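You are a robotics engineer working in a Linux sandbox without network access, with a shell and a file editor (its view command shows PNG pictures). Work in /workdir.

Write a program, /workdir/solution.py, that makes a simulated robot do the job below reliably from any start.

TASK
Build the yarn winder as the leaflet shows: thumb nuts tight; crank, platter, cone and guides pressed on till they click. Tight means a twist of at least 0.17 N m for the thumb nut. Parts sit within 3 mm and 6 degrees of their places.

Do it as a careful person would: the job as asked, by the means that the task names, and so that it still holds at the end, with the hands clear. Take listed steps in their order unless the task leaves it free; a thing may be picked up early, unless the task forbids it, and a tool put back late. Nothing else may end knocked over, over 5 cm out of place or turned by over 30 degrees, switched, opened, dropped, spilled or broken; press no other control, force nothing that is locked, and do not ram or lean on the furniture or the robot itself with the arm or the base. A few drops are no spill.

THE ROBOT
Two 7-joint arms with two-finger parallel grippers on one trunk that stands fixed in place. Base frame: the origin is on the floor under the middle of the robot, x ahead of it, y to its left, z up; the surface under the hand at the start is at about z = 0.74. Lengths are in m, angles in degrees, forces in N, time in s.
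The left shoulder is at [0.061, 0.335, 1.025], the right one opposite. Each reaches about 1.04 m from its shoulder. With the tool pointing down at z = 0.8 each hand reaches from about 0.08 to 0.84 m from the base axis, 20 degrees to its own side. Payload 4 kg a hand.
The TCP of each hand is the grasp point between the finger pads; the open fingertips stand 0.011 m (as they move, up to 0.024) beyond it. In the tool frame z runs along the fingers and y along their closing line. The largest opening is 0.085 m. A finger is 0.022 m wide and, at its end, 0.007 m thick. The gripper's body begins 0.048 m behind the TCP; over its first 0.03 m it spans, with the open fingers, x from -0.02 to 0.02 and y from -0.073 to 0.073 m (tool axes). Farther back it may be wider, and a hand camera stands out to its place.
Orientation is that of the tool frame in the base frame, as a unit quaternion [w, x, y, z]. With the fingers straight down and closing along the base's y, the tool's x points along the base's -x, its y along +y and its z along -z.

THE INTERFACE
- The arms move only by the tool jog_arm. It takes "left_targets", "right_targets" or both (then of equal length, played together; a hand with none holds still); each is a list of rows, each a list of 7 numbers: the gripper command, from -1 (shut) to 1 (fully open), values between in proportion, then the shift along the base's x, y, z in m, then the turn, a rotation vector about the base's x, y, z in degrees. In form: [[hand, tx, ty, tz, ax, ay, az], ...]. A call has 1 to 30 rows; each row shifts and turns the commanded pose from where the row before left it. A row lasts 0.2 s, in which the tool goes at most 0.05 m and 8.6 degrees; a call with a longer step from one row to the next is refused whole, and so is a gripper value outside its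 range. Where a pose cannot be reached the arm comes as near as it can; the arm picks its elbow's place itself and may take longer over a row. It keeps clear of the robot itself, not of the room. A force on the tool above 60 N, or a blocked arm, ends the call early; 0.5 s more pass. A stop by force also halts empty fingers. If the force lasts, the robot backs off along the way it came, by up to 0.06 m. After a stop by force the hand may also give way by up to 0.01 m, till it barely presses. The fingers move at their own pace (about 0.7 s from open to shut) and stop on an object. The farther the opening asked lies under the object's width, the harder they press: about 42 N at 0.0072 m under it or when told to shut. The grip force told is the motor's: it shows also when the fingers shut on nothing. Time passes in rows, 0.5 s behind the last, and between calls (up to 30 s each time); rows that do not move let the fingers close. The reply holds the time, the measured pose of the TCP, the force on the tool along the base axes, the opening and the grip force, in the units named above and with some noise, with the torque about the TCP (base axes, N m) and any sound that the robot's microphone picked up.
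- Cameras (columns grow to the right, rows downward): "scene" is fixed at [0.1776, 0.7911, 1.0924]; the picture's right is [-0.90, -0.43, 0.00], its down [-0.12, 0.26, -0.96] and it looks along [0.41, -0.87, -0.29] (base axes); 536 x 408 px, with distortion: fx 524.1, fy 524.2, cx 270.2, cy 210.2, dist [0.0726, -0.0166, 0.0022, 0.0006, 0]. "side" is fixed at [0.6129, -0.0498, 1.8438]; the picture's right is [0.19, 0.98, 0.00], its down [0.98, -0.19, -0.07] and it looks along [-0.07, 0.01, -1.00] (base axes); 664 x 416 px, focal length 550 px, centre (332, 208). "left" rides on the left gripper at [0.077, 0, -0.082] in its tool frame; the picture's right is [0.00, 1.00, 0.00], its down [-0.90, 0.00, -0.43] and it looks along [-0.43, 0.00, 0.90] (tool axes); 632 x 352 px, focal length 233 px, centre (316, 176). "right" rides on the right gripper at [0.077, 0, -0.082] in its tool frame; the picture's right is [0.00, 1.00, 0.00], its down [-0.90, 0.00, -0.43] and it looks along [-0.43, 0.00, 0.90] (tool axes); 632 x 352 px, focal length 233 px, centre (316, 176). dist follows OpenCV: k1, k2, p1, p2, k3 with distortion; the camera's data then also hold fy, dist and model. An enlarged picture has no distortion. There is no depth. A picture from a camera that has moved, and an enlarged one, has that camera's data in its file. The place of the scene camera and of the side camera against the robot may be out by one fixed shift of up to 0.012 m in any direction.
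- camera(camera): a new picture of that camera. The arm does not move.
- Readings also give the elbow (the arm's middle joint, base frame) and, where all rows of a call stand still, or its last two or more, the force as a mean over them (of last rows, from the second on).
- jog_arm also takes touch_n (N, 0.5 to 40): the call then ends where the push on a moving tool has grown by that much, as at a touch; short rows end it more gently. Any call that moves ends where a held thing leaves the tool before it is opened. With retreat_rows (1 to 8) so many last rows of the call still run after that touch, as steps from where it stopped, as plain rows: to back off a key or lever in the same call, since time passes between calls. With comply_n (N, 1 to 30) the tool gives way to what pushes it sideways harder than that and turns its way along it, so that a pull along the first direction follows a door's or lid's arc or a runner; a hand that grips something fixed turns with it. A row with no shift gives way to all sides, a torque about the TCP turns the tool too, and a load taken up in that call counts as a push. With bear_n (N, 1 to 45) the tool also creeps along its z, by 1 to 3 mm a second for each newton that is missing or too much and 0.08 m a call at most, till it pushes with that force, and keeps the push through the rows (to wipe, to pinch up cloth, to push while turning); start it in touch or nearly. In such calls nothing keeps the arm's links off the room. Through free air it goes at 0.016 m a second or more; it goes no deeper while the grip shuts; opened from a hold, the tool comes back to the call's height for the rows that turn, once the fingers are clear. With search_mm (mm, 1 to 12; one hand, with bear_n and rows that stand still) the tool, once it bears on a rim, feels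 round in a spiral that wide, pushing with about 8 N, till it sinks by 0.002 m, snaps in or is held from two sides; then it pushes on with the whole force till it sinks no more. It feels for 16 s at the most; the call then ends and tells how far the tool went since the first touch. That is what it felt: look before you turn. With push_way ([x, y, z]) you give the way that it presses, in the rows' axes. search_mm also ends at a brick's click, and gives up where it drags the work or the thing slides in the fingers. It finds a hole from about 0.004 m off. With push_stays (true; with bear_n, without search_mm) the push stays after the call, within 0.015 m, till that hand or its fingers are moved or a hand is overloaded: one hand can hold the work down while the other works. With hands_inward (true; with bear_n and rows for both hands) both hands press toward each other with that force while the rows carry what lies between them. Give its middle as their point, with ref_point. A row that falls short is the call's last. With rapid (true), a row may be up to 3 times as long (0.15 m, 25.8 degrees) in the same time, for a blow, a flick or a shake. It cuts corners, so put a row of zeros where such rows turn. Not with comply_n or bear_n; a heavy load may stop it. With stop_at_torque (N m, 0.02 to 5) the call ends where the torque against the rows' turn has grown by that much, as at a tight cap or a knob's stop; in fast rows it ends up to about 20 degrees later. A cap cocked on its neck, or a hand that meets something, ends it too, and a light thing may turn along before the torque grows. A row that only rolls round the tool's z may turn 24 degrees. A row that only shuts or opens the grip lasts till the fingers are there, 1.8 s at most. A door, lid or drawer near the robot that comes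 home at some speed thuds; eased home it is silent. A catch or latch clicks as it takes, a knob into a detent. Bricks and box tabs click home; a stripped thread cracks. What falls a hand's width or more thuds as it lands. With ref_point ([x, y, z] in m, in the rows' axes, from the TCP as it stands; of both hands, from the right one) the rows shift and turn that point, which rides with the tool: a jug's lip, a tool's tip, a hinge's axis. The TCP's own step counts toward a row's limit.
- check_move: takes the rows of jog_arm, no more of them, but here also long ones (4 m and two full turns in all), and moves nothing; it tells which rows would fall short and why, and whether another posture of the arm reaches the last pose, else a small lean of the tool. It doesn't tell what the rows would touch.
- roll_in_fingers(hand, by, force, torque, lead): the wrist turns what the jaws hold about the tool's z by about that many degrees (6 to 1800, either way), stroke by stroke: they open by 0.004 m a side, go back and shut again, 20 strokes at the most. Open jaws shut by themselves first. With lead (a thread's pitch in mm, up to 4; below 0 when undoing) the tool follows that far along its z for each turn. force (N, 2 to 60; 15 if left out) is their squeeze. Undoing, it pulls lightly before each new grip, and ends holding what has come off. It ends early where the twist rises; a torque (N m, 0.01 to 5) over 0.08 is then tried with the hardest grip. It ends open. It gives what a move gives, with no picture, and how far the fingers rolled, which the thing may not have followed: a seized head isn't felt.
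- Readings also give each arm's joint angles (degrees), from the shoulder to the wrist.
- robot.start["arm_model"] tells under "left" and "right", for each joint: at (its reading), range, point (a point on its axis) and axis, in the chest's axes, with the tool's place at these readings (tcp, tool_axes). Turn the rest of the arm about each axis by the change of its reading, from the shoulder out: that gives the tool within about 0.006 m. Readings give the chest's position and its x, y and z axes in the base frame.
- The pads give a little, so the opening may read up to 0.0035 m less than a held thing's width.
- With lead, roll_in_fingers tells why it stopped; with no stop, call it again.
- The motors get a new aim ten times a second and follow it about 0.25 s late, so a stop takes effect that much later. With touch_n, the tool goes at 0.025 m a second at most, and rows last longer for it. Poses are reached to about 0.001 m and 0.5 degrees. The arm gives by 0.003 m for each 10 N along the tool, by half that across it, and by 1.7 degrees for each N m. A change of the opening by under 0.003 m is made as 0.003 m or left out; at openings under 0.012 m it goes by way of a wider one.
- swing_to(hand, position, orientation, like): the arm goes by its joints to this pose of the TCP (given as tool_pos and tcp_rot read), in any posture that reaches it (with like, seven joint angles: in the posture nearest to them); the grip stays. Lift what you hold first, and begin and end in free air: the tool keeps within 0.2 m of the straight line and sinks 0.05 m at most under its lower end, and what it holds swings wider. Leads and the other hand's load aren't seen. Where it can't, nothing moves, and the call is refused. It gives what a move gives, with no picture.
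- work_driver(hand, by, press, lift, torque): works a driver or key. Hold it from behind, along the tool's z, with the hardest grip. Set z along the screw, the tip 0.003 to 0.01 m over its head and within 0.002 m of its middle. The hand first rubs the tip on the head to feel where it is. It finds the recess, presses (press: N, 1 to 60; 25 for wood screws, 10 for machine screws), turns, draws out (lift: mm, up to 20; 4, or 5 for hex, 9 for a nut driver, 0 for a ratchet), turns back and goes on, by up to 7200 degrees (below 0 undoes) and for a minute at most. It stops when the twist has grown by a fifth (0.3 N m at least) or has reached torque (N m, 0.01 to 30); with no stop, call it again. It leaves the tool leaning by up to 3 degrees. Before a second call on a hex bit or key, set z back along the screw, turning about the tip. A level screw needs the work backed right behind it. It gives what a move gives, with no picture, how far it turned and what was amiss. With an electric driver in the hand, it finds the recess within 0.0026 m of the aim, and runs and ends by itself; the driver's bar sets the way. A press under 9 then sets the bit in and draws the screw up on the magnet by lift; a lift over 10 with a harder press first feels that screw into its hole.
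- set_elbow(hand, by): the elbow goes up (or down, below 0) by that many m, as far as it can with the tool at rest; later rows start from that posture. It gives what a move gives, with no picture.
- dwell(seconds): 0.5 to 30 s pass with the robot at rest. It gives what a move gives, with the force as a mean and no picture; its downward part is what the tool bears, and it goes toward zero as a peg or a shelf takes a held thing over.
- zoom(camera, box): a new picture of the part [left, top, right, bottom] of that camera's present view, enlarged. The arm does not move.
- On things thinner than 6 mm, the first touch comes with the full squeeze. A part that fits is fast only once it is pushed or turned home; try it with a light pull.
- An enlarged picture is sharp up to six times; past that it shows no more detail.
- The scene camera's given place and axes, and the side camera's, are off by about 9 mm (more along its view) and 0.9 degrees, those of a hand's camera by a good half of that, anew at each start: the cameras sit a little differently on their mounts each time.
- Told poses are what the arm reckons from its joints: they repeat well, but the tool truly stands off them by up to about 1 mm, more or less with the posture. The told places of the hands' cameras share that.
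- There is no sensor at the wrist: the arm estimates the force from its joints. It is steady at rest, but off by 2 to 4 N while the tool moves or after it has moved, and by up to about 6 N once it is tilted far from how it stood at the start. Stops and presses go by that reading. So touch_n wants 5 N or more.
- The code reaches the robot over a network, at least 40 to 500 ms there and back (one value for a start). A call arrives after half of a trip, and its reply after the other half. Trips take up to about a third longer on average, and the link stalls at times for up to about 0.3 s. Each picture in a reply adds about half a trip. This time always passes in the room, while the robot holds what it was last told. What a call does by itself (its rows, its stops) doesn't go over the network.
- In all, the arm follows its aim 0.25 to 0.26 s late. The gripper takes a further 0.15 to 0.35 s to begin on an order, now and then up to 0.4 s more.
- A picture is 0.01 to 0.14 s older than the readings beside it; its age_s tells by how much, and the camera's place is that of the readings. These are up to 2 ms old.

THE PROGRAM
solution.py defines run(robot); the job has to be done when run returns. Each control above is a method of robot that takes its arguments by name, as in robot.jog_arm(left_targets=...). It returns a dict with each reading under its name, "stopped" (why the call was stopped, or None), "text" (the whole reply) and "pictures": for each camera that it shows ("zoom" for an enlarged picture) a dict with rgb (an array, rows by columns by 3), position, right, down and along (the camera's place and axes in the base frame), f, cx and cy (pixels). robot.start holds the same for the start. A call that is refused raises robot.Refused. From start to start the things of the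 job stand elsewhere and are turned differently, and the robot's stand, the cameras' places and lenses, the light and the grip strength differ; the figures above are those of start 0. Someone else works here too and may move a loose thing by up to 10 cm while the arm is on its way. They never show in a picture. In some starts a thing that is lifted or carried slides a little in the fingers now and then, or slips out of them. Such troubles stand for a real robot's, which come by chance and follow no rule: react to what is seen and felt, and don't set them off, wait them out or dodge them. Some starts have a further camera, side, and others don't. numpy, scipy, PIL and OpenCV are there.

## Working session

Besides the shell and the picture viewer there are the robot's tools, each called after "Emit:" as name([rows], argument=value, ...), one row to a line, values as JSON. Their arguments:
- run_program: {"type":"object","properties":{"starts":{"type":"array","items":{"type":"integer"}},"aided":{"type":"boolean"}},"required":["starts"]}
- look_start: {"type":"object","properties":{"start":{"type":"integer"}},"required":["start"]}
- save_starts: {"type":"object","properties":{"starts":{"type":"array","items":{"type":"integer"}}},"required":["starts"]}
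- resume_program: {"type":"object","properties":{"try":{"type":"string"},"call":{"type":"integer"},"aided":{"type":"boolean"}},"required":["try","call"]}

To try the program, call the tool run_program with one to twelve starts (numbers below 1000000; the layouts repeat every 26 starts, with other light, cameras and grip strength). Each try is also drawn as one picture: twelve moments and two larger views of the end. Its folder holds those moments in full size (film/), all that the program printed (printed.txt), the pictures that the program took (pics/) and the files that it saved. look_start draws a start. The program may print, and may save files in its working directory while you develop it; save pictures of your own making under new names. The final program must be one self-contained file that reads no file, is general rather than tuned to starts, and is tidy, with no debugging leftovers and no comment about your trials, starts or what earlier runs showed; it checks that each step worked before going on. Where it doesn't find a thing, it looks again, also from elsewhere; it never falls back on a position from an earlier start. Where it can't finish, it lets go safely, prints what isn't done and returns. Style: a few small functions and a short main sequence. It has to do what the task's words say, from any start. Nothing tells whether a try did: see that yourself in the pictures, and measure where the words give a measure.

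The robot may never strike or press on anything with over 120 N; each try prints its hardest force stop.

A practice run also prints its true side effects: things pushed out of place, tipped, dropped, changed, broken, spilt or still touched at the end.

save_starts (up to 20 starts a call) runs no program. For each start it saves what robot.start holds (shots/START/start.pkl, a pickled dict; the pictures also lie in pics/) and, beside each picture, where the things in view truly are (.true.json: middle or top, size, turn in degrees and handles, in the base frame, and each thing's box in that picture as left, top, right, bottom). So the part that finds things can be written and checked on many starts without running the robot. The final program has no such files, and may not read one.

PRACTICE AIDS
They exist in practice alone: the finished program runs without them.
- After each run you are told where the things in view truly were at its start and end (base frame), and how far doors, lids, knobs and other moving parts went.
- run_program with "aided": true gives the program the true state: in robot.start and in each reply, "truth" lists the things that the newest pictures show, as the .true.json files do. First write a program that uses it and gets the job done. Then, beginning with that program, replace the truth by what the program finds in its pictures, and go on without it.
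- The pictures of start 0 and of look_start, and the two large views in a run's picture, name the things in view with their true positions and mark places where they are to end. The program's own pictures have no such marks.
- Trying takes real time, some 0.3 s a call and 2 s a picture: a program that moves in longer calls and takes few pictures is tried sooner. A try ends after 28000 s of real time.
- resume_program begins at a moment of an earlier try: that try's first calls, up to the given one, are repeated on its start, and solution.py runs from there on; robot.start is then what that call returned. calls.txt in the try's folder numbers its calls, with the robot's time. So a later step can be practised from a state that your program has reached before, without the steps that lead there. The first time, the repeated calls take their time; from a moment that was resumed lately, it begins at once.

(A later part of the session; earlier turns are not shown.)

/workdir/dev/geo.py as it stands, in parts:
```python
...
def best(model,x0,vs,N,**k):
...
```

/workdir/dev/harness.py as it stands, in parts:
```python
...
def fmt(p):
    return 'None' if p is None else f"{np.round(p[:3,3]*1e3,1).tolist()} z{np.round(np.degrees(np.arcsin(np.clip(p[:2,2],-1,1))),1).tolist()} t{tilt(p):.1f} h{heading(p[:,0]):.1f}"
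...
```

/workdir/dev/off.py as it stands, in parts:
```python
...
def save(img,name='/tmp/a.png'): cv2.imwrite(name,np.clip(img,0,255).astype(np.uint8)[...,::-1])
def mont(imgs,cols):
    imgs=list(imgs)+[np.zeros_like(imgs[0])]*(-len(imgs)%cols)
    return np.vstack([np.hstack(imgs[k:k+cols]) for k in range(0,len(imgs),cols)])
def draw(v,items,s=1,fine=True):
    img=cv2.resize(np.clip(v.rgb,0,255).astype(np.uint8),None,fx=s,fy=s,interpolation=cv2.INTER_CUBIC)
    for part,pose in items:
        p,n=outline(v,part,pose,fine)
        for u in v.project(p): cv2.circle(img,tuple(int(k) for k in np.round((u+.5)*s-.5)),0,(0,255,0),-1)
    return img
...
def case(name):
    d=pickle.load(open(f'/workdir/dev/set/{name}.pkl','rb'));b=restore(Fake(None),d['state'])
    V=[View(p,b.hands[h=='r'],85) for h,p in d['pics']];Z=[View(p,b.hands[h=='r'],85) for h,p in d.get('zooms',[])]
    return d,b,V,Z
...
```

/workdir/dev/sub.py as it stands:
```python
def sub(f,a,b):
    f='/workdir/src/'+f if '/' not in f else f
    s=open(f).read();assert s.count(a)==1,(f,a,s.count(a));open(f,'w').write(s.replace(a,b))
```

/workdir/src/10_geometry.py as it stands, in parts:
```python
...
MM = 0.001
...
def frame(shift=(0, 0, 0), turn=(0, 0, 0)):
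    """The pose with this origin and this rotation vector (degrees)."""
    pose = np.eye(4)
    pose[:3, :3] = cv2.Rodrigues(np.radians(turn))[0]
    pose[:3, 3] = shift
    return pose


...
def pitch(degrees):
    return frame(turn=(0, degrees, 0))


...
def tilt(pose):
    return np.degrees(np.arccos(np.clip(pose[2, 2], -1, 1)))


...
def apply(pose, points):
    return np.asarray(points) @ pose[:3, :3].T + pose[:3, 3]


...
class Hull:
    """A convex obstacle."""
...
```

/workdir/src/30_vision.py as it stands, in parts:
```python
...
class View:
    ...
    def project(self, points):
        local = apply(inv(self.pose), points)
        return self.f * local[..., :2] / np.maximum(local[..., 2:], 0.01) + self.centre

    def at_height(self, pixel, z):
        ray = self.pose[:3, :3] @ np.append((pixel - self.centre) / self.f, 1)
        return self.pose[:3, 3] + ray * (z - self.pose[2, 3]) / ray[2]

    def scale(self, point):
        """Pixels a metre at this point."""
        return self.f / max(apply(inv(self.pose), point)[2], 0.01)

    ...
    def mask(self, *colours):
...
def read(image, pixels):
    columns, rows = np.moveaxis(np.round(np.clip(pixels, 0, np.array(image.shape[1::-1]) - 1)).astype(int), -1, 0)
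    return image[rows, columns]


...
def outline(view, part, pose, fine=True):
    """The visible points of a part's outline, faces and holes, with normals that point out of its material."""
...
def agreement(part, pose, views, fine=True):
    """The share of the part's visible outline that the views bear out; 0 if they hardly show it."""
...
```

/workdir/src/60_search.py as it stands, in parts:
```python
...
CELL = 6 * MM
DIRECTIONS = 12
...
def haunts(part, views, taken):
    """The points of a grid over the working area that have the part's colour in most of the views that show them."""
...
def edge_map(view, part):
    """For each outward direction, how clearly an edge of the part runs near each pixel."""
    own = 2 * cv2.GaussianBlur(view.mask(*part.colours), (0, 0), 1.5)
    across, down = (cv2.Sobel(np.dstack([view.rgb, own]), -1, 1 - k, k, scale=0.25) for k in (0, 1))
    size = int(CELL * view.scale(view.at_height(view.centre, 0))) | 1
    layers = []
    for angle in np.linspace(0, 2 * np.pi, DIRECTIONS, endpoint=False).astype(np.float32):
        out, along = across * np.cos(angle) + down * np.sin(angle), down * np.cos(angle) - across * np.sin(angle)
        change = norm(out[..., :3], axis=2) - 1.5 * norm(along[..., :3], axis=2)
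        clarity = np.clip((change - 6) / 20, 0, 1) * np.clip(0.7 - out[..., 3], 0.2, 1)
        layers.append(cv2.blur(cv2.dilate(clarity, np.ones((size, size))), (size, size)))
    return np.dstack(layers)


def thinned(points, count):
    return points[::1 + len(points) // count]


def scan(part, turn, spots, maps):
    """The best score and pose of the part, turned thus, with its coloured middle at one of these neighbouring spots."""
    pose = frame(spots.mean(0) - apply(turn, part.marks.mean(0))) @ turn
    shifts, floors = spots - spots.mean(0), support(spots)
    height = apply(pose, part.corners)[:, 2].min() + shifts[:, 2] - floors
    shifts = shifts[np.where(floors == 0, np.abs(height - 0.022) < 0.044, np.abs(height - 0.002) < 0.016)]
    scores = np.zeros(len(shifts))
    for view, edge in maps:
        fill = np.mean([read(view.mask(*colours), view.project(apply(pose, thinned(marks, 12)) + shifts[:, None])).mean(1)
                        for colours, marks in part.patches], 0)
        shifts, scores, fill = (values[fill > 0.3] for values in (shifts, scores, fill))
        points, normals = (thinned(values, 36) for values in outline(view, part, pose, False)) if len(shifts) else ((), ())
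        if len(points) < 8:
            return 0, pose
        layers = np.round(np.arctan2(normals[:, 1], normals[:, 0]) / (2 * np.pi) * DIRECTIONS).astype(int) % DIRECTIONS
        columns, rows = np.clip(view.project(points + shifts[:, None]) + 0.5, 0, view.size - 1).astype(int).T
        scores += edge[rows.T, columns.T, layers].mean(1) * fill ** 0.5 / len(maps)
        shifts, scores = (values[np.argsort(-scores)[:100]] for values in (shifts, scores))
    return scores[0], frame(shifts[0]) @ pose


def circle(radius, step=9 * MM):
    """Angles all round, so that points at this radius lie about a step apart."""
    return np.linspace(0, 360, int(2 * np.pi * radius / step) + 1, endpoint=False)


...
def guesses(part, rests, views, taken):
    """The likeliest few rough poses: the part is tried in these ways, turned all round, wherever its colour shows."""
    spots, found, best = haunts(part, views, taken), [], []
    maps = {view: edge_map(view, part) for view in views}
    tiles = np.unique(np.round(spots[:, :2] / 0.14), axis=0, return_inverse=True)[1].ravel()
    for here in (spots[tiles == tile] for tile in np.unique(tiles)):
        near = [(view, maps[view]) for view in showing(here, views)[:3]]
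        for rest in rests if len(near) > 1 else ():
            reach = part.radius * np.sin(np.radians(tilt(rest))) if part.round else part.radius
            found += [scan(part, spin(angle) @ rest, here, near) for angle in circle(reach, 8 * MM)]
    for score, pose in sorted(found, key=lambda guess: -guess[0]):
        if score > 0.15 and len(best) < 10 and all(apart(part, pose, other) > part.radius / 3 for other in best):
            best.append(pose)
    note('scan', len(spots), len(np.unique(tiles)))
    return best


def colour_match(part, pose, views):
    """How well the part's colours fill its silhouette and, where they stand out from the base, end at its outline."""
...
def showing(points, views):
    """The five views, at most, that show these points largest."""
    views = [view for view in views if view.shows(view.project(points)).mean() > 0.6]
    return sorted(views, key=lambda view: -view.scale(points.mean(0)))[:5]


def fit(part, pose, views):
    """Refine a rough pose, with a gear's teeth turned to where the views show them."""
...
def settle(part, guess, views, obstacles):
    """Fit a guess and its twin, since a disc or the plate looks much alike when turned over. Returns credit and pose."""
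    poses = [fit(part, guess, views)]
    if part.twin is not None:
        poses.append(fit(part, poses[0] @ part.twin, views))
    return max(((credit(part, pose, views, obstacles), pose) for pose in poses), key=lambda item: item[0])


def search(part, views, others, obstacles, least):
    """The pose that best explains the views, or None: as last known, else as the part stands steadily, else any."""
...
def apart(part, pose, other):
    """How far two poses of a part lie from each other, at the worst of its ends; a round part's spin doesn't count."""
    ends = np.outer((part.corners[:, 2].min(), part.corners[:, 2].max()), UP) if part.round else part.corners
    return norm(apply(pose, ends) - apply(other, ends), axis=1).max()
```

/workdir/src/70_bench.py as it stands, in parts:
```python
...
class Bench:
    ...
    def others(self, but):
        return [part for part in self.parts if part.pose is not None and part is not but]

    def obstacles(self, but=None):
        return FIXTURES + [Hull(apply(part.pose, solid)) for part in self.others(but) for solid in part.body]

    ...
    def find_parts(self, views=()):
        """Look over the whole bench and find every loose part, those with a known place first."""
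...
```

```bash
cd /workdir; cat dev/off.py dev/tset.py dev/show.py dev/chain.py dev/e6.py dev/sub.py dev/mkset.py; ls dev/set | tr '\n' ' '
```

```text
"""offline helpers"""
import sys,pickle,time,json,glob,os
sys.path.insert(0,'/workdir')
src=''.join(open(f).read() for f in sorted(glob.glob('/workdir/src/*.py')))
exec(compile(src,'src','exec'),globals())
np.set_printoptions(precision=4,suppress=True,linewidth=160)
class Fake:
    def __init__(s,start): s.start=start
def load(run,i):
    d=pickle.load(open(f'/workdir/runs/{run}_start{i}/views.pkl','rb'))
    r=Fake(d['start']);return d,{n:Hand(r,n) for n in('left','right')}
def truth(i):
    out={}
    for f in glob.glob(f'/workdir/shots/{i%26}/**/*.true.json',recursive=True):
        t=json.load(open(f));t=t if isinstance(t,list) else t.get('things',t)
        for o in t: out[(o['name'],tuple(o['centre']))]=o
    return list(out.values())
def tbase(i):
    c=[o for o in truth(i) if o['name']=='winder base'][0]['centre'];return frame((c[0],c[1],0.766))
def save(img,name='/tmp/a.png'): cv2.imwrite(name,np.clip(img,0,255).astype(np.uint8)[...,::-1])
def mont(imgs,cols):
    imgs=list(imgs)+[np.zeros_like(imgs[0])]*(-len(imgs)%cols)
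    return np.vstack([np.hstack(imgs[k:k+cols]) for k in range(0,len(imgs),cols)])
def draw(v,items,s=1,fine=True):
    img=cv2.resize(np.clip(v.rgb,0,255).astype(np.uint8),None,fx=s,fy=s,interpolation=cv2.INTER_CUBIC)
    for part,pose in items:
        p,n=outline(v,part,pose,fine)
        for u in v.project(p): cv2.circle(img,tuple(int(k) for k in np.round((u+.5)*s-.5)),0,(0,255,0),-1)
    return img
def calibrated(run,i):
    d,H=load(run,i);V=[]
    for n,h in H.items():
        h.bench=nudged(tbase(i),(0.004,-0.004,0.002))
        V+=calibrate(h,[View(d[n+'cal'][k],h,85) for k in (1,2,3)]);V+=[View(p,h,85) for p in d[n+'sur']]
    return H,V
def close(run,i):
    d=pickle.load(open(f'/workdir/runs/{run}_start{i}/views.pkl','rb'))
    H={n:Hand(Fake(d['start']),n) for n in('left','right')}
    for n,h in H.items(): h.bench,h.mount,h.gain=d['cal'][n]
    V={k:[View(p,H[n],85) for n,p in d[k]] for k in d if k in d['poses'] or k=='survey'}
    return d,H,V
exec(open('/workdir/dev/harness.py').read())
def logged(run):
    """states and pictures of a run; view(n) uses the calibration of the next checkpoint"""
    S=pickle.load(open(f'/workdir/runs/{run}/states.pkl','rb'));P=pickle.load(open(f'/workdir/runs/{run}/pics.pkl','rb'))
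    L={int(l.split()[0]):l for l in open(f'/workdir/runs/{run}/log.txt') if l[0].isdigit()}
    def view(n):
        st=min([s for s in S.values() if s['n']>=n],key=lambda s:s['n']);b=restore(Fake(None),st)
        h=b.hands[L[n].split()[2]=='r'];m=n
        while ' g' not in L[m] or '->' not in L[m]: m-=1
        import re;o=float(re.search(r' o([\d.]+) g',L[m]).group(1))
        return View(P[n],h,o)
    return S,P,view
K={p.name:p for p in kit()}
def case(name):
    d=pickle.load(open(f'/workdir/dev/set/{name}.pkl','rb'));b=restore(Fake(None),d['state'])
    V=[View(p,b.hands[h=='r'],85) for h,p in d['pics']];Z=[View(p,b.hands[h=='r'],85) for h,p in d.get('zooms',[])]
    return d,b,V,Z
def PZ(xyz,zx,zy,t):
    z=np.array([np.sin(np.radians(zx)),np.sin(np.radians(zy)),np.cos(np.radians(t))]);return frame(MM*np.array(xyz))@spin(heading(z))@pitch(t)
exec(open('/workdir/dev/off.py').read())
import re
pat=sys.argv[1];out=[]
def note(*a):
    out.append(a)
for f in sorted(glob.glob('/workdir/dev/set/*.pkl')):
    n=os.path.basename(f)[:-4]
    if not re.search(pat,n) or 'first' in n: continue
    d,b,V,Z=case(n);part=b.parts[d['part']];part.pose=None;out.clear();t=time.time()
    p=search(part,V,b.others(part),b.obstacles(part),0.45)
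    m=re.search(r'\[(.*?)\] z.* t([\d.]+)',d['found'] or '');old=np.array(eval(m.group(1))) if m else None
    same=p is not None and old is not None and norm(p[:3,3]*1e3-old)<5 and abs(tilt(p)-float(m.group(2)))<12
    print(n[4:],'same' if same else f'{fmt(p)} | old {old} {m and m.group(2)}',out[-1][-2],f'{out[-1][-1]:.2f}',out[-2][1:],f'{time.time()-t:.0f}s',flush=True)
    pickle.dump(p,open(f'/tmp/res_{n}.pkl','wb'))
"""show.py case[:x,y] ... : crops of the two best survey views with the found pose"""
exec(open('/workdir/dev/off.py').read())
ims=[]
for a in sys.argv[1:]:
    n,*at=a.split(':');n='019_start'+n if not n.startswith('0') else n
    d,b,V,Z=case(n);part=b.parts[d['part']];p=pickle.load(open(f'/tmp/res_{n}.pkl','rb'))
    c=np.array([*eval(at[0]),0])*MM if at else apply(p,part.middle) if p is not None else np.zeros(3)
    for v in showing(c[None]+np.zeros((2,3)),V)[:2]:
        img=draw(v,[(part,p)] if p is not None else [],2);u=(v.project(c)*2).astype(int)
        img=np.pad(img,((200,200),(200,200),(0,0)));ims.append(img[u[1]:u[1]+400,u[0]:u[0]+400])
save(mont(ims,4))
exec(open('/workdir/dev/off.py').read())
S=pickle.load(open('/workdir/runs/015_start5/states.pkl','rb'))
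rng=np.random.default_rng(int(sys.argv[1]) if len(sys.argv)>1 else 0)
names=[p.name for p in kit()]
def chain(b,part):
    goals=seats(b,part);steps=[]
    for _ in range(4):
        obs=b.obstacles(but=part)
        d=plan(part,goals,b.hands,obs)
        if d: steps.append(f'direct {d[0].name[0]} w{d[2].width} c{d[2].cost:.1f}');return steps,True
        st=stopovers(part,obs);w=plan(part,st,b.hands,obs)
        if w is None: return steps+['NONE'],False
        g=easiest(w[0],st,w[2],obs)[1];part.pose=g
        steps.append(f'stop {w[0].name[0]} w{w[2].width} c{w[2].cost:.1f} -> t{tilt(g):.0f}')
    return steps,False
for i,name in enumerate(names):
    if name in('right thumb nut','near yarn guide'): continue
    st=S['surveyed'] if i==0 else S['placed '+names[i-1]]
    for rest in K[name].stands+[pitch(180)]*(name in('idler gear','left thumb nut','platter','small gear')):
        for trial in range(3):
            b=restore(Fake(None),st);part=b.parts[i]
            for _ in range(100):
                xy=np.array([rng.uniform(-0.22,0.17),rng.uniform(-0.45,0.45),0.0]);z=float(support(xy))
                turn=spin(rng.uniform(0,360))@rest
                pose=frame(xy+(z-apply(turn,part.corners)[:,2].min())*UP)@turn
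                c=clearance(apply(pose,part.skin)+0.002*UP,b.obstacles(but=part))
                if c>0 and z<0: break
            part.pose=pose;t=time.time();steps,ok=chain(b,part)
            print('ok ' if ok else 'BAD',name,fmt(pose),steps,f'{time.time()-t:.0f}s',flush=True)
import zlib
def body(b):
    R=b.hands[0].robot
    rng=np.random.default_rng(zlib.crc32(R.start['pictures']['left']['rgb'].tobytes()))
    dropped=set();armed=[None]
    plain_travel=Bench.travel;plain_swing=Hand.swing
    def travel(s,hand,goal):
        if hand.load and hand.load.name not in dropped and hand.load.name in DROP: armed[0]=goal
        return plain_travel(s,hand,goal)
    def swing(s,start,end):
        if armed[0] is not None and s.load and (norm((s.pose_at(end)-armed[0])[:2,3])<0.05 or rng.random()<0.3):
            armed[0]=None;dropped.add(s.load.name)
            u=rng.choice([rng.uniform(0.2,1),rng.uniform(0.85,1)])
            mid=start+(end-start)*max(u-0.12,0.02)
            plain_swing(s,start,mid)
            s.grip=1.0
            s.jog(s.pose_at(start+(end-start)*min(u+0.15,1)),stride=0.02,pause=4)
            s.grip=-1.0;s.jog(pause=2)
            note('DROPPED',s.load.name,u)
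            raise Setback('dropped '+s.load.name)
        plain_swing(s,start,end)
    Bench.travel=travel;Hand.swing=swing
    if not EMBED:
        b.find_base();V=[]
        for h in b.hands: V+=b.calibrate(h)
        b.find_parts(V)
        checkpoint(b,'surveyed')
    for part in b.parts:
        if part.done: continue
        msgs=[]
        for attempt in range(6):
            try:
                if attempt: recover(b);checkpoint(b,f'setback {part.name} {attempt}')
                install(b,part);break
            except Setback as s:
                msgs.append(str(s).replace(part.name,'*')[:45]);note('SETBACK',s)
        else:
            print('NOT DONE',part.name,end=' ')
            try: recover(b)
            except Setback: pass
            part.done=True
            if part.pose is None: part.pose=part.seat
        if len(msgs)>1: print(part.name,msgs[1:])
        checkpoint(b,'placed '+part.name)
    b.park();print('END')
DROP=[p.name for p in kit()]
def run(robot): harness(robot,body)
def sub(f,a,b):
    f='/workdir/src/'+f if '/' not in f else f
    s=open(f).read();assert s.count(a)==1,(f,a,s.count(a));open(f,'w').write(s.replace(a,b))
"""collect survey views after drops (and first surveys) into dev/set/*.pkl"""
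exec(open('/workdir/dev/off.py').read())
import re
os.makedirs('/workdir/dev/set',exist_ok=True)
names=[p.name for p in kit()]
for run in sys.argv[1:]:
    S=pickle.load(open(f'runs/{run}/states.pkl','rb'));P=pickle.load(open(f'runs/{run}/pics.pkl','rb'))
    L=open(f'runs/{run}/log.txt').read().split('\n')
    def pics(lines,kind):
        return [(l.split()[2],P[int(l.split()[0])]) for l in lines if re.match(r'\d+ '+kind,l)]
    marks=[k for k,l in enumerate(L) if l.startswith('== checkpoint')]
    if 'surveyed' in S:
        ps=pics(L[:marks[0]],'camera')[-12:]
        pickle.dump(dict(state=S['surveyed'],pics=ps,part=None),open(f'dev/set/{run}_first.pkl','wb'))
    for a,b in zip(marks,marks[1:]):
        name=' '.join(L[a].split()[2:-1])
        if not name.startswith('setback'): continue
        part=' '.join(name.split()[1:-1]);i=names.index(part)
        prev=[l for l in L[:a] if 'SETBACK' in l][-1]
        if not('dropped' in prev or 'left the tool' in prev): continue
        seg=L[a:b];ps=pics(seg,'camera')[:8]
        pl=[k for k,l in enumerate(seg) if '# plan' in l or 'SETBACK' in l]
        found=[l for l in seg[:pl[0] if pl else None] if re.search('# (search|hint) '+part,l)]
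        z=pics(seg,'zoom')[:2]
        pickle.dump(dict(state=S[name],pics=ps,zooms=z,part=i,found=found[-1][5:] if found else None),open(f'dev/set/{run}_{part.replace(" ","-")}{name[-1]}.pkl','wb'))
015_start0_first.pkl 015_start10_first.pkl 015_start1_first.pkl 015_start2_first.pkl 015_start2_small-gear0.pkl 015_start2_small-gear1.pkl 015_start4_first.pkl 015_start4_idler-gear0.pkl 015_start5_first.pkl 015_start5_idler-gear0.pkl 015_start5_idler-gear2.pkl 018_start0_first.pkl 018_start1_first.pkl 018_start2_first.pkl 018_start2_idler-gear1.pkl 018_start4_first.pkl 019_start16_crank1.pkl 019_start16_far-yarn-guide1.pkl 019_start16_first.pkl 019_start16_gear-plate1.pkl 019_start16_idler-gear1.pkl 019_start16_large-gear1.pkl 019_start16_left-thumb-nut1.pkl 019_start16_platter1.pkl 019_start16_right-thumb-nut1.pkl 019_start16_small-gear1.pkl 019_start16_winding-cone1.pkl 019_start17_crank1.pkl 019_start17_far-yarn-guide1.pkl 019_start17_first.pkl 019_start17_gear-plate1.pkl 019_start17_idler-gear1.pkl 019_start17_large-gear1.pkl 019_start17_left-thumb-nut1.pkl 019_start17_platter1.pkl 019_start17_right-thumb-nut1.pkl 019_start17_small-gear1.pkl 019_start17_winding-cone1.pkl 019_start18_crank1.pkl 019_start18_crank2.pkl 019_start18_far-yarn-guide1.pkl 019_start18_first.pkl 019_start18_gear-plate1.pkl 019_start18_idler-gear1.pkl 019_start18_large-gear1.pkl 019_start18_left-thumb-nut1.pkl 019_start18_platter1.pkl 019_start18_right-thumb-nut1.pkl 019_start18_small-gear1.pkl 019_start18_winding-cone1.pkl 019_start19_crank1.pkl 019_start19_far-yarn-guide1.pkl 019_start19_first.pkl 019_start19_gear-plate1.pkl 019_start19_idler-gear1.pkl 019_start19_large-gear1.pkl 019_start19_left-thumb-nut1.pkl 019_start19_left-thumb-nut2.pkl 019_start19_platter1.pkl 019_start19_right-thumb-nut1.pkl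 019_start19_small-gear1.pkl 019_start19_winding-cone1.pkl 019_start20_crank1.pkl 019_start20_far-yarn-guide1.pkl 019_start20_first.pkl 019_start20_gear-plate1.pkl 019_start20_idler-gear2.pkl 019_start20_large-gear1.pkl 019_start20_left-thumb-nut2.pkl 019_start20_platter1.pkl 019_start20_right-thumb-nut1.pkl 019_start20_right-thumb-nut3.pkl 019_start20_right-thumb-nut4.pkl 019_start20_small-gear1.pkl 019_start20_winding-cone1.pkl 019_start21_crank1.pkl 019_start21_far-yarn-guide1.pkl 019_start21_first.pkl 019_start21_gear-plate1.pkl 019_start21_idler-gear1.pkl 019_start21_large-gear1.pkl 019_start21_left-thumb-nut1.pkl 019_start21_left-thumb-nut3.pkl 019_start21_platter1.pkl 019_start21_right-thumb-nut1.pkl 019_start21_right-thumb-nut2.pkl 019_start21_small-gear1.pkl 019_start21_winding-cone1.pkl 
```

View /workdir/start0/pics/000_side.png

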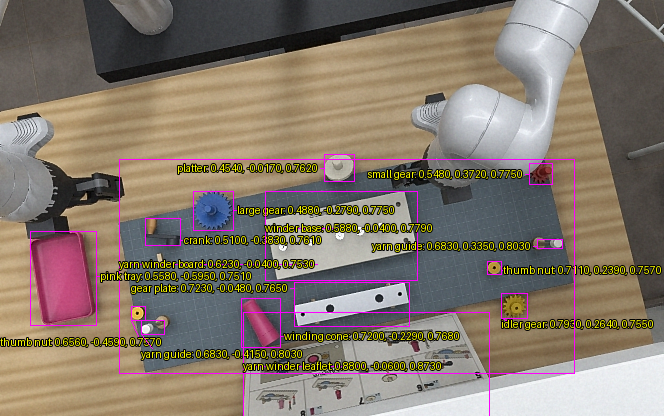

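```bash
cd /workdir; export OMP_NUM_THREADS=1; cat > dev/tfirst.py <<'EOF'
"""first surveys: calibration from the saved views and search for all parts; compared with the run's result"""
exec(open('/workdir/dev/off.py').read())
import re
out=[]
def note(*a): out.append(a)
for f in sorted(glob.glob('/workdir/dev/set/*_first.pkl')):
    n=os.path.basename(f)[:-4]
    if not re.search(sys.argv[1],n): continue
    d,b,V,Z=case(n);old=[p.pose for p in b.parts];t=time.time()
    for p in b.parts: p.pose=None
    b.survey=lambda h:[];out.clear()
    b.find_parts(V)
    sc=[f'{o[-1]:.2f}{o[-2][0]}' for o in out if o[0]=='search']
    bad=[f'{p.name}: {fmt(p.pose)} old {fmt(o)}' for p,o in zip(b.parts,old) if p.pose is None or o is None or apart(p,p.pose,o)>0.004]
    print(n,sc,bad,f'{time.time()-t:.0f}s',flush=True)
EOF
(timeout 560 python3 dev/tfirst.py . > /tmp/first.txt 2>&1 &) ; timeout 560 python3 dev/tset.py 'gear[0-9]|nut|cone' > /tmp/tset.txt 2>&1; cat /tmp/first.txt /tmp/tset.txt
```

```text
015_start0_first ['0.77a', '0.93s', '0.92s', '1.00s', '0.97s', '0.96s', '0.89s', '0.93s', '0.92s', '0.87s', '0.45a'] ['far yarn guide: [96.0, -375.8, -16.2] z[0.0, 0.0] t0.0 h0.8 old [94.6, 375.0, -16.2] z[-0.0, 0.0] t0.0 h-3.8', 'near yarn guide: None old [96.1, -375.7, -16.2] z[0.0, 0.0] t0.0 h-0.9'] 240s
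015_start10_first ['0.93s', '0.93s', '0.95a', '1.00s', '0.98s', '0.75a', '0.58a', '0.98s', '0.97s', '0.89s', '0.86s'] ['right thumb nut: [59.7, 273.7, -5.5] z[2.4, 44.8] t44.9 h91.3 old [146.5, -352.1, -16.2] z[0.0, -0.0] t0.0 h-10.6', 'crank: [-96.1, -384.6, -7.5] z[44.0, -46.0] t91.3 h44.1 old [-95.0, -384.9, -4.6] z[42.9, -47.1] t91.4 h42.9'] 183s
015_start1_first ['0.96s', '0.96s', '0.95s', '1.00s', '0.98s', '0.96s', '0.88s', '0.93s', '0.97s', '0.88s', '0.86s'] [] 127s
start2_small-gear0 [-39.7, 177.8, 6.6] z[-6.9, 68.6] t110.1 h-49.0 | old None None stands 0.78 (308, 2) 22s
start2_small-gear1 [-132.2, 138.5, -4.1] z[53.7, 35.7] t95.8 h136.8 | old None None stands 0.91 (288, 5) 23s
start4_idler-gear0 [83.8, 236.7, 4.3] z[-2.4, 0.1] t177.6 h175.5 | old None None stands 0.86 (302, 2) 22s
start5_idler-gear0 [54.5, 400.2, -17.0] z[-0.0, 0.0] t0.0 h1.7 | old None None stands 0.93 (314, 4) 22s
start5_idler-gear2 [34.6, 164.4, -16.3] z[-3.4, 3.1] t4.6 h130.7 | old None None any 0.82 (269, 3) 49s
start2_idler-gear1 [20.6, 24.8, 21.9] z[-33.9, -16.7] t141.1 h165.1 | old [15.1 21.5 13.3] 40.0 any 0.82 (431, 4) 42s
start16_idler-gear1 same any 0.92 (464, 5) 29s
start16_large-gear1 same stands 0.91 (984, 7) 21s
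start16_left-thumb-nut1 same stands 0.89 (278, 4) 3s
start16_right-thumb-nut1 same stands 1.00 (463, 3) 3s
start16_small-gear1 same stands 0.88 (318, 3) 13s
start16_winding-cone1 same stands 0.94 (7645, 10) 4s
start17_idler-gear1 same stands 0.96 (588, 4) 12s
start17_large-gear1 same any 0.86 (1104, 3) 54s
start17_left-thumb-nut1 same stands 0.96 (270, 3) 4s
start17_right-thumb-nut1 same stands 0.91 (416, 4) 4s
start17_small-gear1 [6.4, 125.8, 20.1] z[5.4, 49.2] t130.3 h-113.6 | old [  6.9 133.2  13.7] 50.1 any 0.88 (378, 5) 33s
start17_winding-cone1 same stands 0.92 (3924, 8) 4s
start18_idler-gear1 same stands 0.86 (490, 5) 15s
start18_large-gear1 same any 0.71 (913, 3) 53s
start18_left-thumb-nut1 same stands 0.89 (225, 3) 4s
start18_right-thumb-nut1 same stands 0.77 (249, 4) 4s
start18_small-gear1 same stands 0.86 (407, 4) 15s
start18_winding-cone1 same stands 0.85 (4820, 9) 4s
start19_idler-gear1 same stands 0.92 (536, 3) 19s
```

```bash
cd /workdir; export OMP_NUM_THREADS=1; cat > /tmp/t1.py <<'EOF'
exec(open('/workdir/dev/off.py').read())
out=[]
def note(*a): out.append(a)
ims=[]
for n,i in (('015_start0_first',9),('015_start10_first',5),('015_start10_first',6)):
    d,b,V,Z=case(n);part=b.parts[i];p=part.pose
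    taken=[Hull(apply(o.pose,s)) for o in b.others(part) for s in o.body]
    sp=haunts(part,V,taken);c=apply(p,part.marks.mean(0))
    print(n,part.name,'spots',len(sp),'near',(norm(sp-c,axis=1)<0.01).sum())
    t=time.time();G=guesses(part,part.stands,V,taken);print('guess',time.time()-t)
    for g in G: print('  ',fmt(g))
    t=time.time();s,q=settle(part,p,V,b.obstacles(part));print('settle',s,fmt(q),time.time()-t,agreement(part,q,showing(apply(q,part.marks),V)),colour_match(part,q,showing(apply(q,part.marks),V)))
    vs=showing(apply(p,part.marks),V);print(len(vs))
    for v in (vs+vs)[:4]:
        img=draw(v,[],3);u=(v.project(c)*3).astype(int)
        m=cv2.resize(v.mask(*part.patches[0][0]),None,fx=3,fy=3,interpolation=0)[...,None]*np.array([255,255,255]);
        for im in (img,m):
            im=np.pad(im,((100,100),(100,100),(0,0)));ims.append(im[u[1]:u[1]+200,u[0]:u[0]+200])
save(mont(ims,8))
EOF
python3 /tmp/t1.py
```

```text
015_start0_first far yarn guide spots 46306 near 19
guess 7.871158838272095
   [193.3, 129.1, -21.2] z[6.3, -83.2] t87.5 h-83.7
   [235.6, 124.4, -9.2] z[-18.8, -71.0] t87.5 h-108.8
   [95.9, -376.0, -6.8] z[0.0, 0.0] t0.0 h0.0
   [193.3, -5.1, -15.2] z[6.3, 83.2] t87.5 h83.7
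   [201.5, -191.6, -21.2] z[-2.1, 86.7] t87.5 h92.1
   [193.3, -122.9, -9.2] z[6.3, -83.2] t87.5 h-83.7
   [201.5, -47.6, -21.2] z[-2.1, 86.7] t87.5 h92.1
   [201.6, -20.4, -15.2] z[-2.1, -86.7] t87.5 h-92.1
   [187.3, -29.1, -15.2] z[6.3, 83.2] t87.5 h83.7
   [295.3, -191.1, -9.2] z[-68.9, -20.9] t87.5 h-159.1
settle 0.8286693692207336 [94.6, 375.0, -16.2] z[-0.0, 0.0] t0.0 h-6.0 0.06379246711730957 0.82866937 0.80589557
4
015_start10_first right thumb nut spots 287 near 17
guess 4.006824731826782
   [63.5, 271.8, 1.1] z[-30.0, 60.0] t90.0 h120.0
   [-6.1, 350.1, -24.1] z[0.0, 0.0] t0.0 h0.0
   [-6.1, 344.1, -24.1] z[0.0, 0.0] t0.0 h0.0
   [60.1, 285.1, 1.1] z[-0.0, -90.0] t90.0 h-90.0
   [56.3, 271.9, 1.1] z[30.0, 60.0] t90.0 h60.0
   [-11.9, 363.1, -16.9] z[-0.0, -90.0] t90.0 h-90.0
   [-12.2, 334.5, 1.1] z[60.0, 30.0] t90.0 h30.0
   [-6.1, 348.9, -16.9] z[0.0, 90.0] t90.0 h90.0
   [12.1, 340.3, -4.9] z[-60.0, 30.0] t90.0 h150.0
   [-10.9, 343.9, -4.9] z[-90.0, 0.0] t90.0 h180.0
settle 0.9338400959968567 [146.5, -352.1, -16.1] z[0.0, -0.0] t0.0 h-17.0 0.13413548469543457 0.96144724 0.7075471
5
015_start10_first crank spots 1562 near 8
guess 4.4171223640441895
   [-96.4, -383.3, -16.6] z[43.6, -46.4] t90.0 h43.6
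   [-84.3, -385.8, 13.4] z[32.7, -57.3] t90.0 h32.7
   [-94.6, -402.0, -16.6] z[65.5, -24.5] t90.0 h65.5
   [-83.8, -392.8, 7.4] z[54.5, -35.5] t90.0 h54.5
   [-89.5, -382.4, 1.4] z[21.8, -68.2] t90.0 h21.8
   [-86.8, -398.2, -17.4] z[-21.8, 68.2] t90.0 h21.8
   [-89.5, -393.6, -5.4] z[21.8, 68.2] t90.0 h-21.8
   [-96.3, -396.2, -5.4] z[32.7, 57.3] t90.0 h-32.7
   [-83.7, -402.2, -11.4] z[-10.9, 79.1] t90.0 h10.9
   [-86.2, -405.7, -5.4] z[0.0, 90.0] t90.0 h0.0
settle 0.5997183122428023 [-95.9, -384.6, -7.2] z[43.9, -46.1] t91.4 h44.0 0.043610572814941406 0.90024686 0.6336109
2
```

View /tmp/a.png

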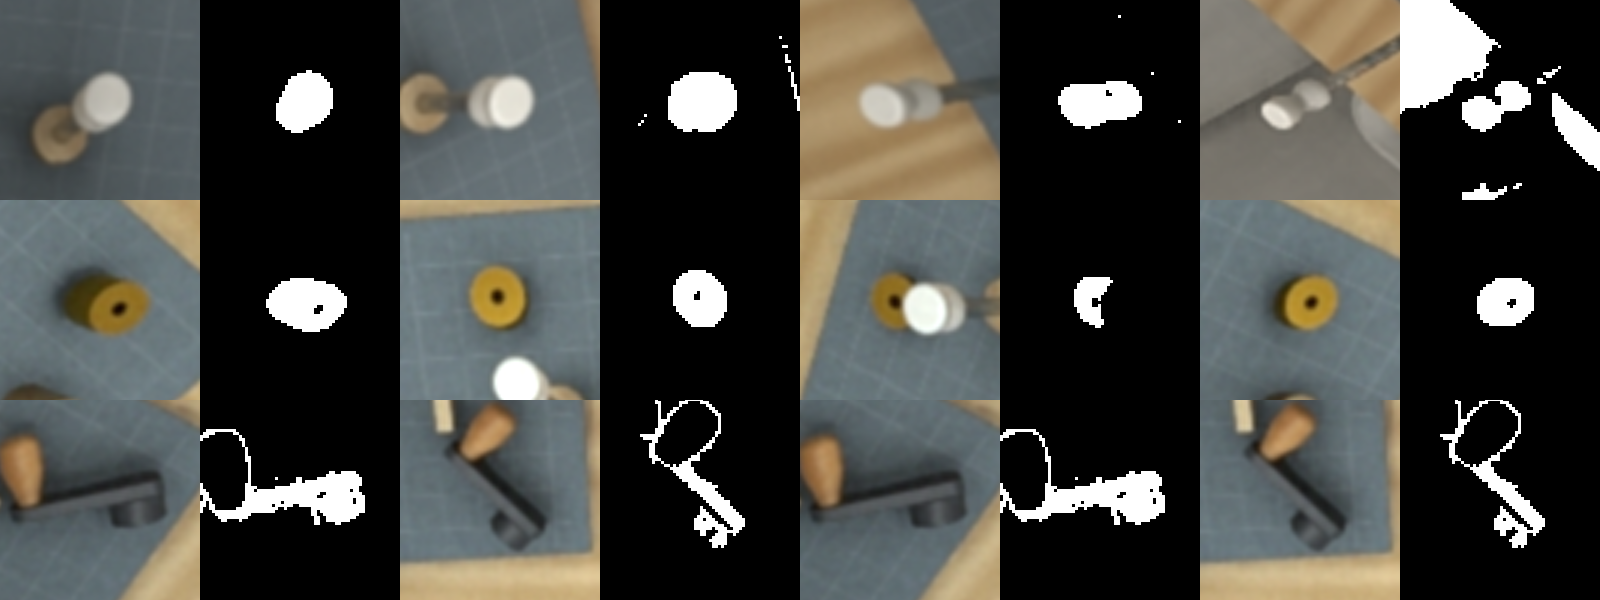

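```bash
cd /workdir; export OMP_NUM_THREADS=1; cat > /tmp/ed.py <<'EOF'
exec(open('/workdir/dev/sub.py').read())
s=open('/workdir/src/60_search.py').read()
a=s.index('    scores = np.zeros(len(shifts))\n');b=s.index('def circle(')
s=s[:a]+'''    fills = np.array([np.mean([read(view.mask(*colours), view.project(apply(pose, thinned(marks, 12)) + shifts[:, None])).mean(1)
                               for colours, marks in part.patches], 0) for view, _ in maps])
    scores, kept = np.zeros(len(shifts)), np.flatnonzero(fills.mean(0) > 0.35)
    if not len(kept):
        return 0, pose
    for k, (view, edge) in enumerate(maps):
        points, normals = (thinned(values, 30) for values in outline(view, part, pose, False))
        if len(points) >= 8:
            layers = np.round(np.arctan2(normals[:, 1], normals[:, 0]) / (2 * np.pi) * DIRECTIONS).astype(int) % DIRECTIONS
            columns, rows = np.clip(view.project(points + shifts[kept, None]) + 0.5, 0, view.size - 1).astype(int).T
            scores[kept] += edge[rows.T, columns.T, layers].mean(1) * fills[k, kept] ** 0.5 / len(maps)
        kept = kept[np.argsort(-scores[kept])[:100 if k else None]]
    return scores.max(), frame(shifts[scores.argmax()]) @ pose


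'''+s[b:]
a=s.index('    for score, pose in sorted(found');b=s.index("    note('scan'")
s=s[:a]+'''    for score, pose in sorted(found, key=lambda guess: -guess[0]):
        gaps = np.array([apart(part, pose, other) for other in best])
        if score > 0.15 and len(best) < 30 and np.all(gaps > part.radius / 3) and np.sum(gaps < 2 * part.radius) < 6:
            best.append(pose)
'''+s[b:]
open('/workdir/src/60_search.py','w').write(s)
EOF
python3 /tmp/ed.py; (timeout 570 python3 dev/tfirst.py '015_start(0|10|2|4|5)_' > /tmp/first.txt 2>&1 &) ; timeout 570 python3 dev/tfirst.py '019' > /tmp/first2.txt 2>&1; cat /tmp/first.txt /tmp/first2.txt
```

```text
015_start0_first ['0.77a', '0.93s', '0.92s', '1.00s', '0.97s', '0.96s', '0.87s', '0.92s', '0.92s', '0.87s', '0.81s'] [] 161s
015_start10_first ['0.93s', '0.93s', '0.95a', '1.00s', '0.98s', '0.96s', '0.58a', '0.98s', '0.97s', '0.89s', '0.86s'] ['crank: [-96.1, -384.6, -7.5] z[44.0, -46.0] t91.3 h44.1 old [-95.0, -384.9, -4.6] z[42.9, -47.1] t91.4 h42.9'] 335s
019_start16_first ['0.67a', '0.92s', '0.90a', '1.00s', '0.98s', '0.95s', '0.92s', '0.89s', '0.96s', '0.87s', '0.83s'] ['idler gear: [60.9, 427.0, -14.2] z[2.7, 20.6] t20.8 h-93.3 old [60.9, 428.8, -15.9] z[-0.0, 0.0] t0.0 h10.4'] 234s
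019_start17_first ['0.85a', '0.72a', '0.92a', '1.00s', '0.99s', '0.92s', '0.76s', '0.84s', '0.97s', '0.88s', '0.82s'] ['near yarn guide: [94.4, -374.9, -16.2] z[-0.0, -0.0] t0.0 h4.7 old None'] 279s
```

```bash
cd /workdir; export OMP_NUM_THREADS=1; cat > /tmp/t1.py <<'EOF'
exec(open('/workdir/dev/off.py').read())
out=[]
def note(*a): out.append(a)
ims=[]
for n,i in (('015_start0_first',0),('015_start10_first',2),('019_start16_first',0),('019_start16_first',2),('019_start17_first',0),('019_start17_first',1)):
    d,b,V,Z=case(n);part=b.parts[i];p=part.pose
    taken=[Hull(apply(o.pose,s)) for o in b.others(part)[:i] for s in o.body]
    sp=haunts(part,V,taken);c=apply(p,part.marks.mean(0))
    print(n,part.name,fmt(p),'spots',len(sp),'near',(norm(sp-c,axis=1)<0.01).sum())
    t=time.time();G=guesses(part,part.stands,V,taken)
    for g in [p]+[g for g in G if norm((g-p)[:3,3])<0.02 and tilt(g)<1][:3]:
        s,q=settle(part,g,V,b.obstacles(part));vs=showing(apply(q,part.marks),V)
        print('  ',fmt(g),'->',f'{s:.2f}',fmt(q),np.round([agreement(part,q,[v]) for v in vs],2),f'{colour_match(part,q,vs):.2f}')
    vs=showing(apply(p,part.marks),V)
    for v in (vs+vs)[:4]:
        img=draw(v,[(part,p)],3);u=(v.project(c)*3).astype(int)
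        im=np.pad(img,((100,100),(100,100),(0,0)));ims.append(im[u[1]:u[1]+200,u[0]:u[0]+200])
save(mont(ims,8))
EOF
python3 /tmp/t1.py
```

```text
015_start0_first idler gear [202.3, 303.1, -20.6] z[13.5, 1.7] t13.6 h37.9 spots 357 near 18
   [202.3, 303.1, -20.6] z[13.5, 1.7] t13.6 h37.9 -> 0.85 [202.3, 303.3, -20.9] z[14.3, 0.8] t14.4 h38.5 [0.87 0.96 0.92 0.73 0.86] 0.85
015_start10_first large gear [-107.7, -268.1, -16.1] z[-0.0, -0.0] t0.0 h3.7 spots 1441 near 21
   [-107.7, -268.1, -16.1] z[-0.0, -0.0] t0.0 h3.7 -> 0.96 [-107.7, -268.1, -16.0] z[-0.0, -0.0] t0.0 h3.7 [0.99 1.   0.95 0.9  0.95] 0.87
   [-114.2, -279.8, -25.8] z[0.0, 0.0] t0.0 h0.0 -> 0.58 [-110.2, -272.9, -20.8] z[0.0, -0.0] t0.0 h3.1 [0.61 0.99 0.93 0.49 0.68] 0.84
019_start16_first idler gear [60.9, 428.8, -15.9] z[-0.0, 0.0] t0.0 h10.4 spots 411 near 18
   [60.9, 428.8, -15.9] z[-0.0, 0.0] t0.0 h10.4 -> 0.96 [60.9, 428.8, -15.7] z[-0.0, 0.0] t0.0 h10.4 [0.98 0.96 0.95 0.93] 0.79
019_start16_first large gear [-116.4, -248.6, -17.3] z[-15.2, -0.0] t15.2 h179.2 spots 1200 near 19
   [-116.4, -248.6, -17.3] z[-15.2, -0.0] t15.2 h179.2 -> 0.90 [-116.4, -248.5, -17.0] z[-15.2, 0.0] t15.2 h179.3 [0.97 0.92 0.97 0.9  0.89] 0.90
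019_start17_first idler gear [186.7, 312.5, -17.6] z[24.4, 0.4] t24.4 h156.1 spots 431 near 18
   [186.7, 312.5, -17.6] z[24.4, 0.4] t24.4 h156.1 -> 0.85 [186.7, 312.5, -17.5] z[24.9, 0.7] t24.9 h156.0 [0.94 0.92 0.89 0.79 0.79] 0.92
019_start17_first small gear [-27.7, 249.2, -17.7] z[0.0, 0.0] t0.0 h0.0 spots 364 near 20
   [-27.7, 249.2, -17.7] z[0.0, 0.0] t0.0 h0.0 -> 0.86 [-27.7, 249.0, -17.7] z[0.0, 0.0] t0.0 h-0.3 [0.97 0.9  0.85 0.76 0.87] 0.82
   [-30.1, 260.2, -28.9] z[0.0, 0.0] t0.0 h0.0 -> 0.19 [-29.3, 256.7, -26.1] z[0.0, 0.0] t0.0 h0.0 [0.95 0.92 0.54 0.41 0.41] 0.71
```

View /tmp/a.png

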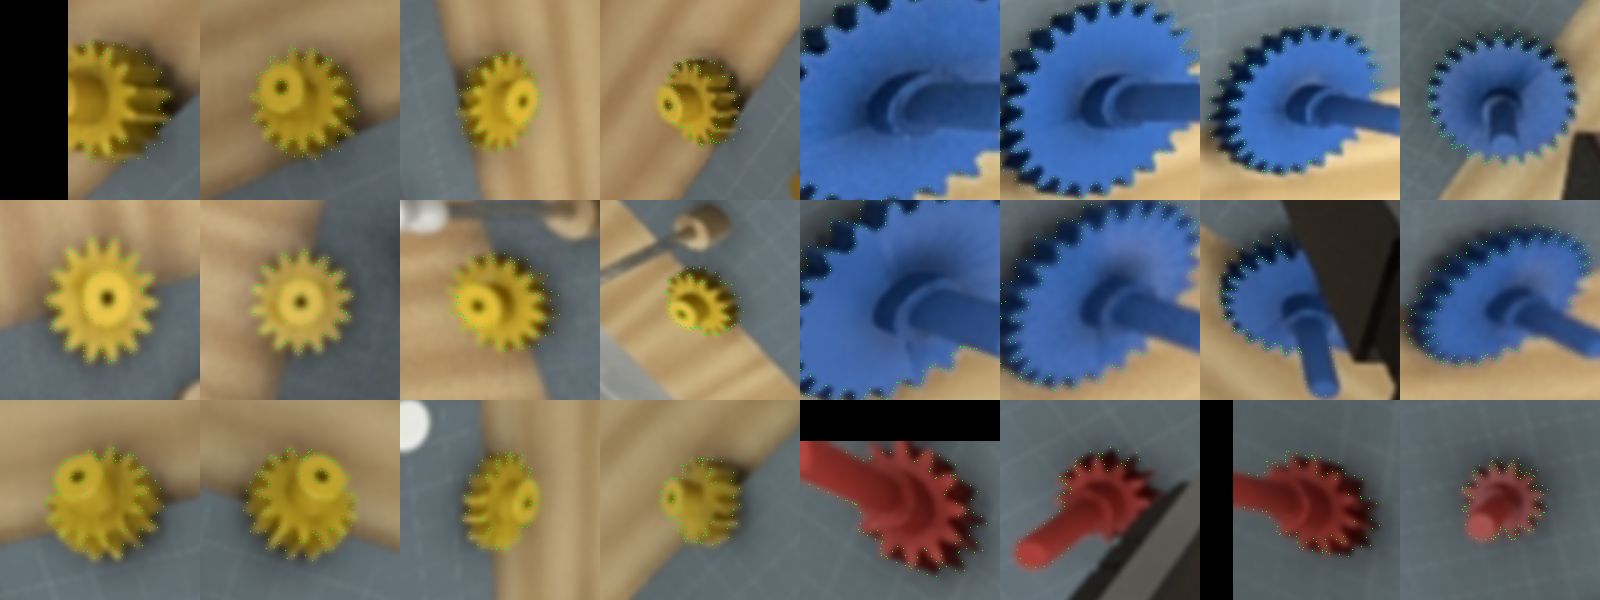

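```bash
cd /workdir; export OMP_NUM_THREADS=1; cat > /tmp/ed.py <<'EOF'
exec(open('/workdir/dev/sub.py').read())
sub('60_search.py','''    own = 2 * cv2.GaussianBlur(view.mask(*part.colours), (0, 0), 1.5)
    across, down = (cv2.Sobel(np.dstack([view.rgb, own]), -1, 1 - k, k, scale=0.25) for k in (0, 1))
    size = int(CELL * view.scale(view.at_height(view.centre, 0))) | 1
''','''    size = int(CELL * view.scale(view.at_height(view.centre, 0))) | 1
    own = 0.65 * size * cv2.GaussianBlur(view.mask(*part.colours), (0, 0), size / 2)
    across, down = (cv2.Sobel(np.dstack([view.rgb, own]), -1, 1 - k, k, scale=0.25) for k in (0, 1))
''')
sub('60_search.py','''        layers.append(cv2.blur(cv2.dilate(clarity, np.ones((size, size))), (size, size)))
''','''        layers.append(0.6 * cv2.blur(cv2.dilate(clarity, np.ones((size, size))), (size, size)) + 0.4 * np.clip(-out[..., 3], 0, 1))
''')
sub('60_search.py','''    poses = [fit(part, guess, views)]
    if part.twin''','''    poses = [fit(part, guess, views)]
    if tilt(guess) < 1:
        poses.append(fit(part, guess @ pitch(2), views))
    if part.twin''')
EOF
python3 /tmp/ed.py
cat > dev/tguess.py <<'EOF'
"""rank and error of the first guess near the reference"""
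exec(open('/workdir/dev/off.py').read())
import re
def note(*a): pass
for f in sorted(glob.glob('/workdir/dev/set/*_first.pkl')):
    n=os.path.basename(f)[:-4]
    if not re.search(sys.argv[1],n): continue
    d,b,V,Z=case(n);res=[];t=time.time()
    for i in (0,1,2,4,5,6,7,8,9):
        part=b.parts[i];p=part.pose
        if p is None: continue
        taken=[Hull(apply(o.pose,s)) for o in b.parts[:i] for s in o.body]
        G=guesses(part,part.stands,V,taken);e=[norm(apply(g,part.marks.mean(0))-apply(p,part.marks.mean(0)))/MM+norm(g[:3,2]-p[:3,2])*10 for g in G]
        res.append(f'{part.name.split()[0][:5]} {np.argmin(e)}/{len(G)}:{min(e):.0f}' if e else 'none')
    print(n[:-6],res,f'{time.time()-t:.0f}s',flush=True)
EOF
(timeout 570 python3 dev/tguess.py '015|018_start[01]' > /tmp/first.txt 2>&1 &) ; timeout 570 python3 dev/tguess.py '019|018_start[24]' > /tmp/first2.txt 2>&1; cat /tmp/first.txt /tmp/first2.txt
```

```text
015_start0 ['idler 4/11:6', 'small 0/12:2', 'large 0/9:7', 'left 5/20:5', 'right 0/20:4', 'crank 0/10:8', 'platt 4/30:17', 'windi 0/28:8', 'far 17/30:6'] 55s
015_start10 ['idler 1/13:8', 'small 0/13:3', 'large 0/6:17', 'left 2/19:4', 'right 8/21:4', 'crank 0/6:12', 'platt 0/30:3', 'windi 0/29:4', 'far 0/30:3'] 55s
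015_start1 ['idler 0/8:3', 'small 0/16:15', 'large 0/7:2', 'left 13/23:5', 'right 1/25:5', 'crank 0/7:3', 'platt 0/30:3', 'windi 0/27:2', 'far 8/30:6'] 55s
015_start2 ['idler 1/12:3', 'small 11/14:17', 'large 0/6:14', 'left 7/19:3', 'right 1/19:2', 'crank 1/10:8', 'platt 0/30:5', 'windi 0/20:4', 'far 0/30:3'] 55s
Traceback (most recent call last):
  File "/workdir/dev/tguess.py", line 12, in <module>
    taken=[Hull(apply(o.pose,s)) for o in b.parts[:i] for s in o.body]
                ~~~~~^^^^^^^^^^
  File "src", line 66, in apply
TypeError: 'NoneType' object is not subscriptable
018_start2 ['idler 0/9:3', 'small 6/13:17', 'large 0/6:14', 'left 6/22:3', 'right 1/22:2', 'crank 1/11:8', 'platt 0/30:6', 'windi 0/27:3', 'far 0/30:4'] 58s
018_start4 ['idler 2/9:19', 'small 0/13:18', 'large 0/11:13', 'left 4/21:4', 'right 17/21:5', 'crank 0/6:1', 'platt 0/30:5', 'windi 0/28:2', 'far 10/30:6'] 56s
019_start16 ['idler 0/12:2', 'small 0/14:1', 'large 2/10:21', 'left 6/26:4', 'right 1/27:2', 'crank 1/6:7', 'platt 0/30:1', 'windi 0/29:3', 'far 0/30:4'] 57s
019_start17 ['idler 4/18:8', 'small 0/14:16', 'large 0/6:21', 'left 0/25:3', 'right 0/25:4', 'crank 0/6:2', 'platt 0/30:19', 'windi 0/30:2', 'far 0/30:2'] 58s
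019_start18 ['idler 0/12:8', 'small 1/18:11', 'large 0/6:7', 'left 3/25:5', 'right 1/28:5', 'crank 0/7:4', 'platt 0/30:8', 'windi 0/28:1', 'far 16/30:3'] 53s
019_start19 ['idler 2/18:2', 'small 0/14:7', 'large 0/8:9', 'left 2/22:3', 'right 1/24:5', 'crank 0/13:14', 'platt 2/30:12', 'windi 0/30:8', 'far 0/30:3'] 56s
019_start20 ['idler 0/8:6', 'small 0/11:14', 'large 0/6:11', 'left 3/18:8', 'right 0/22:13', 'crank 0/10:3', 'platt 3/30:9', 'windi 0/30:2', 'far 8/30:6'] 54s
019_start21 ['idler 1/6:3', 'small 0/15:2', 'large 0/6:3', 'left 6/24:4', 'right 1/25:4', 'crank 0/9:4', 'platt 0/30:2', 'windi 0/26:2', 'far 3/30:6'] 55s
```

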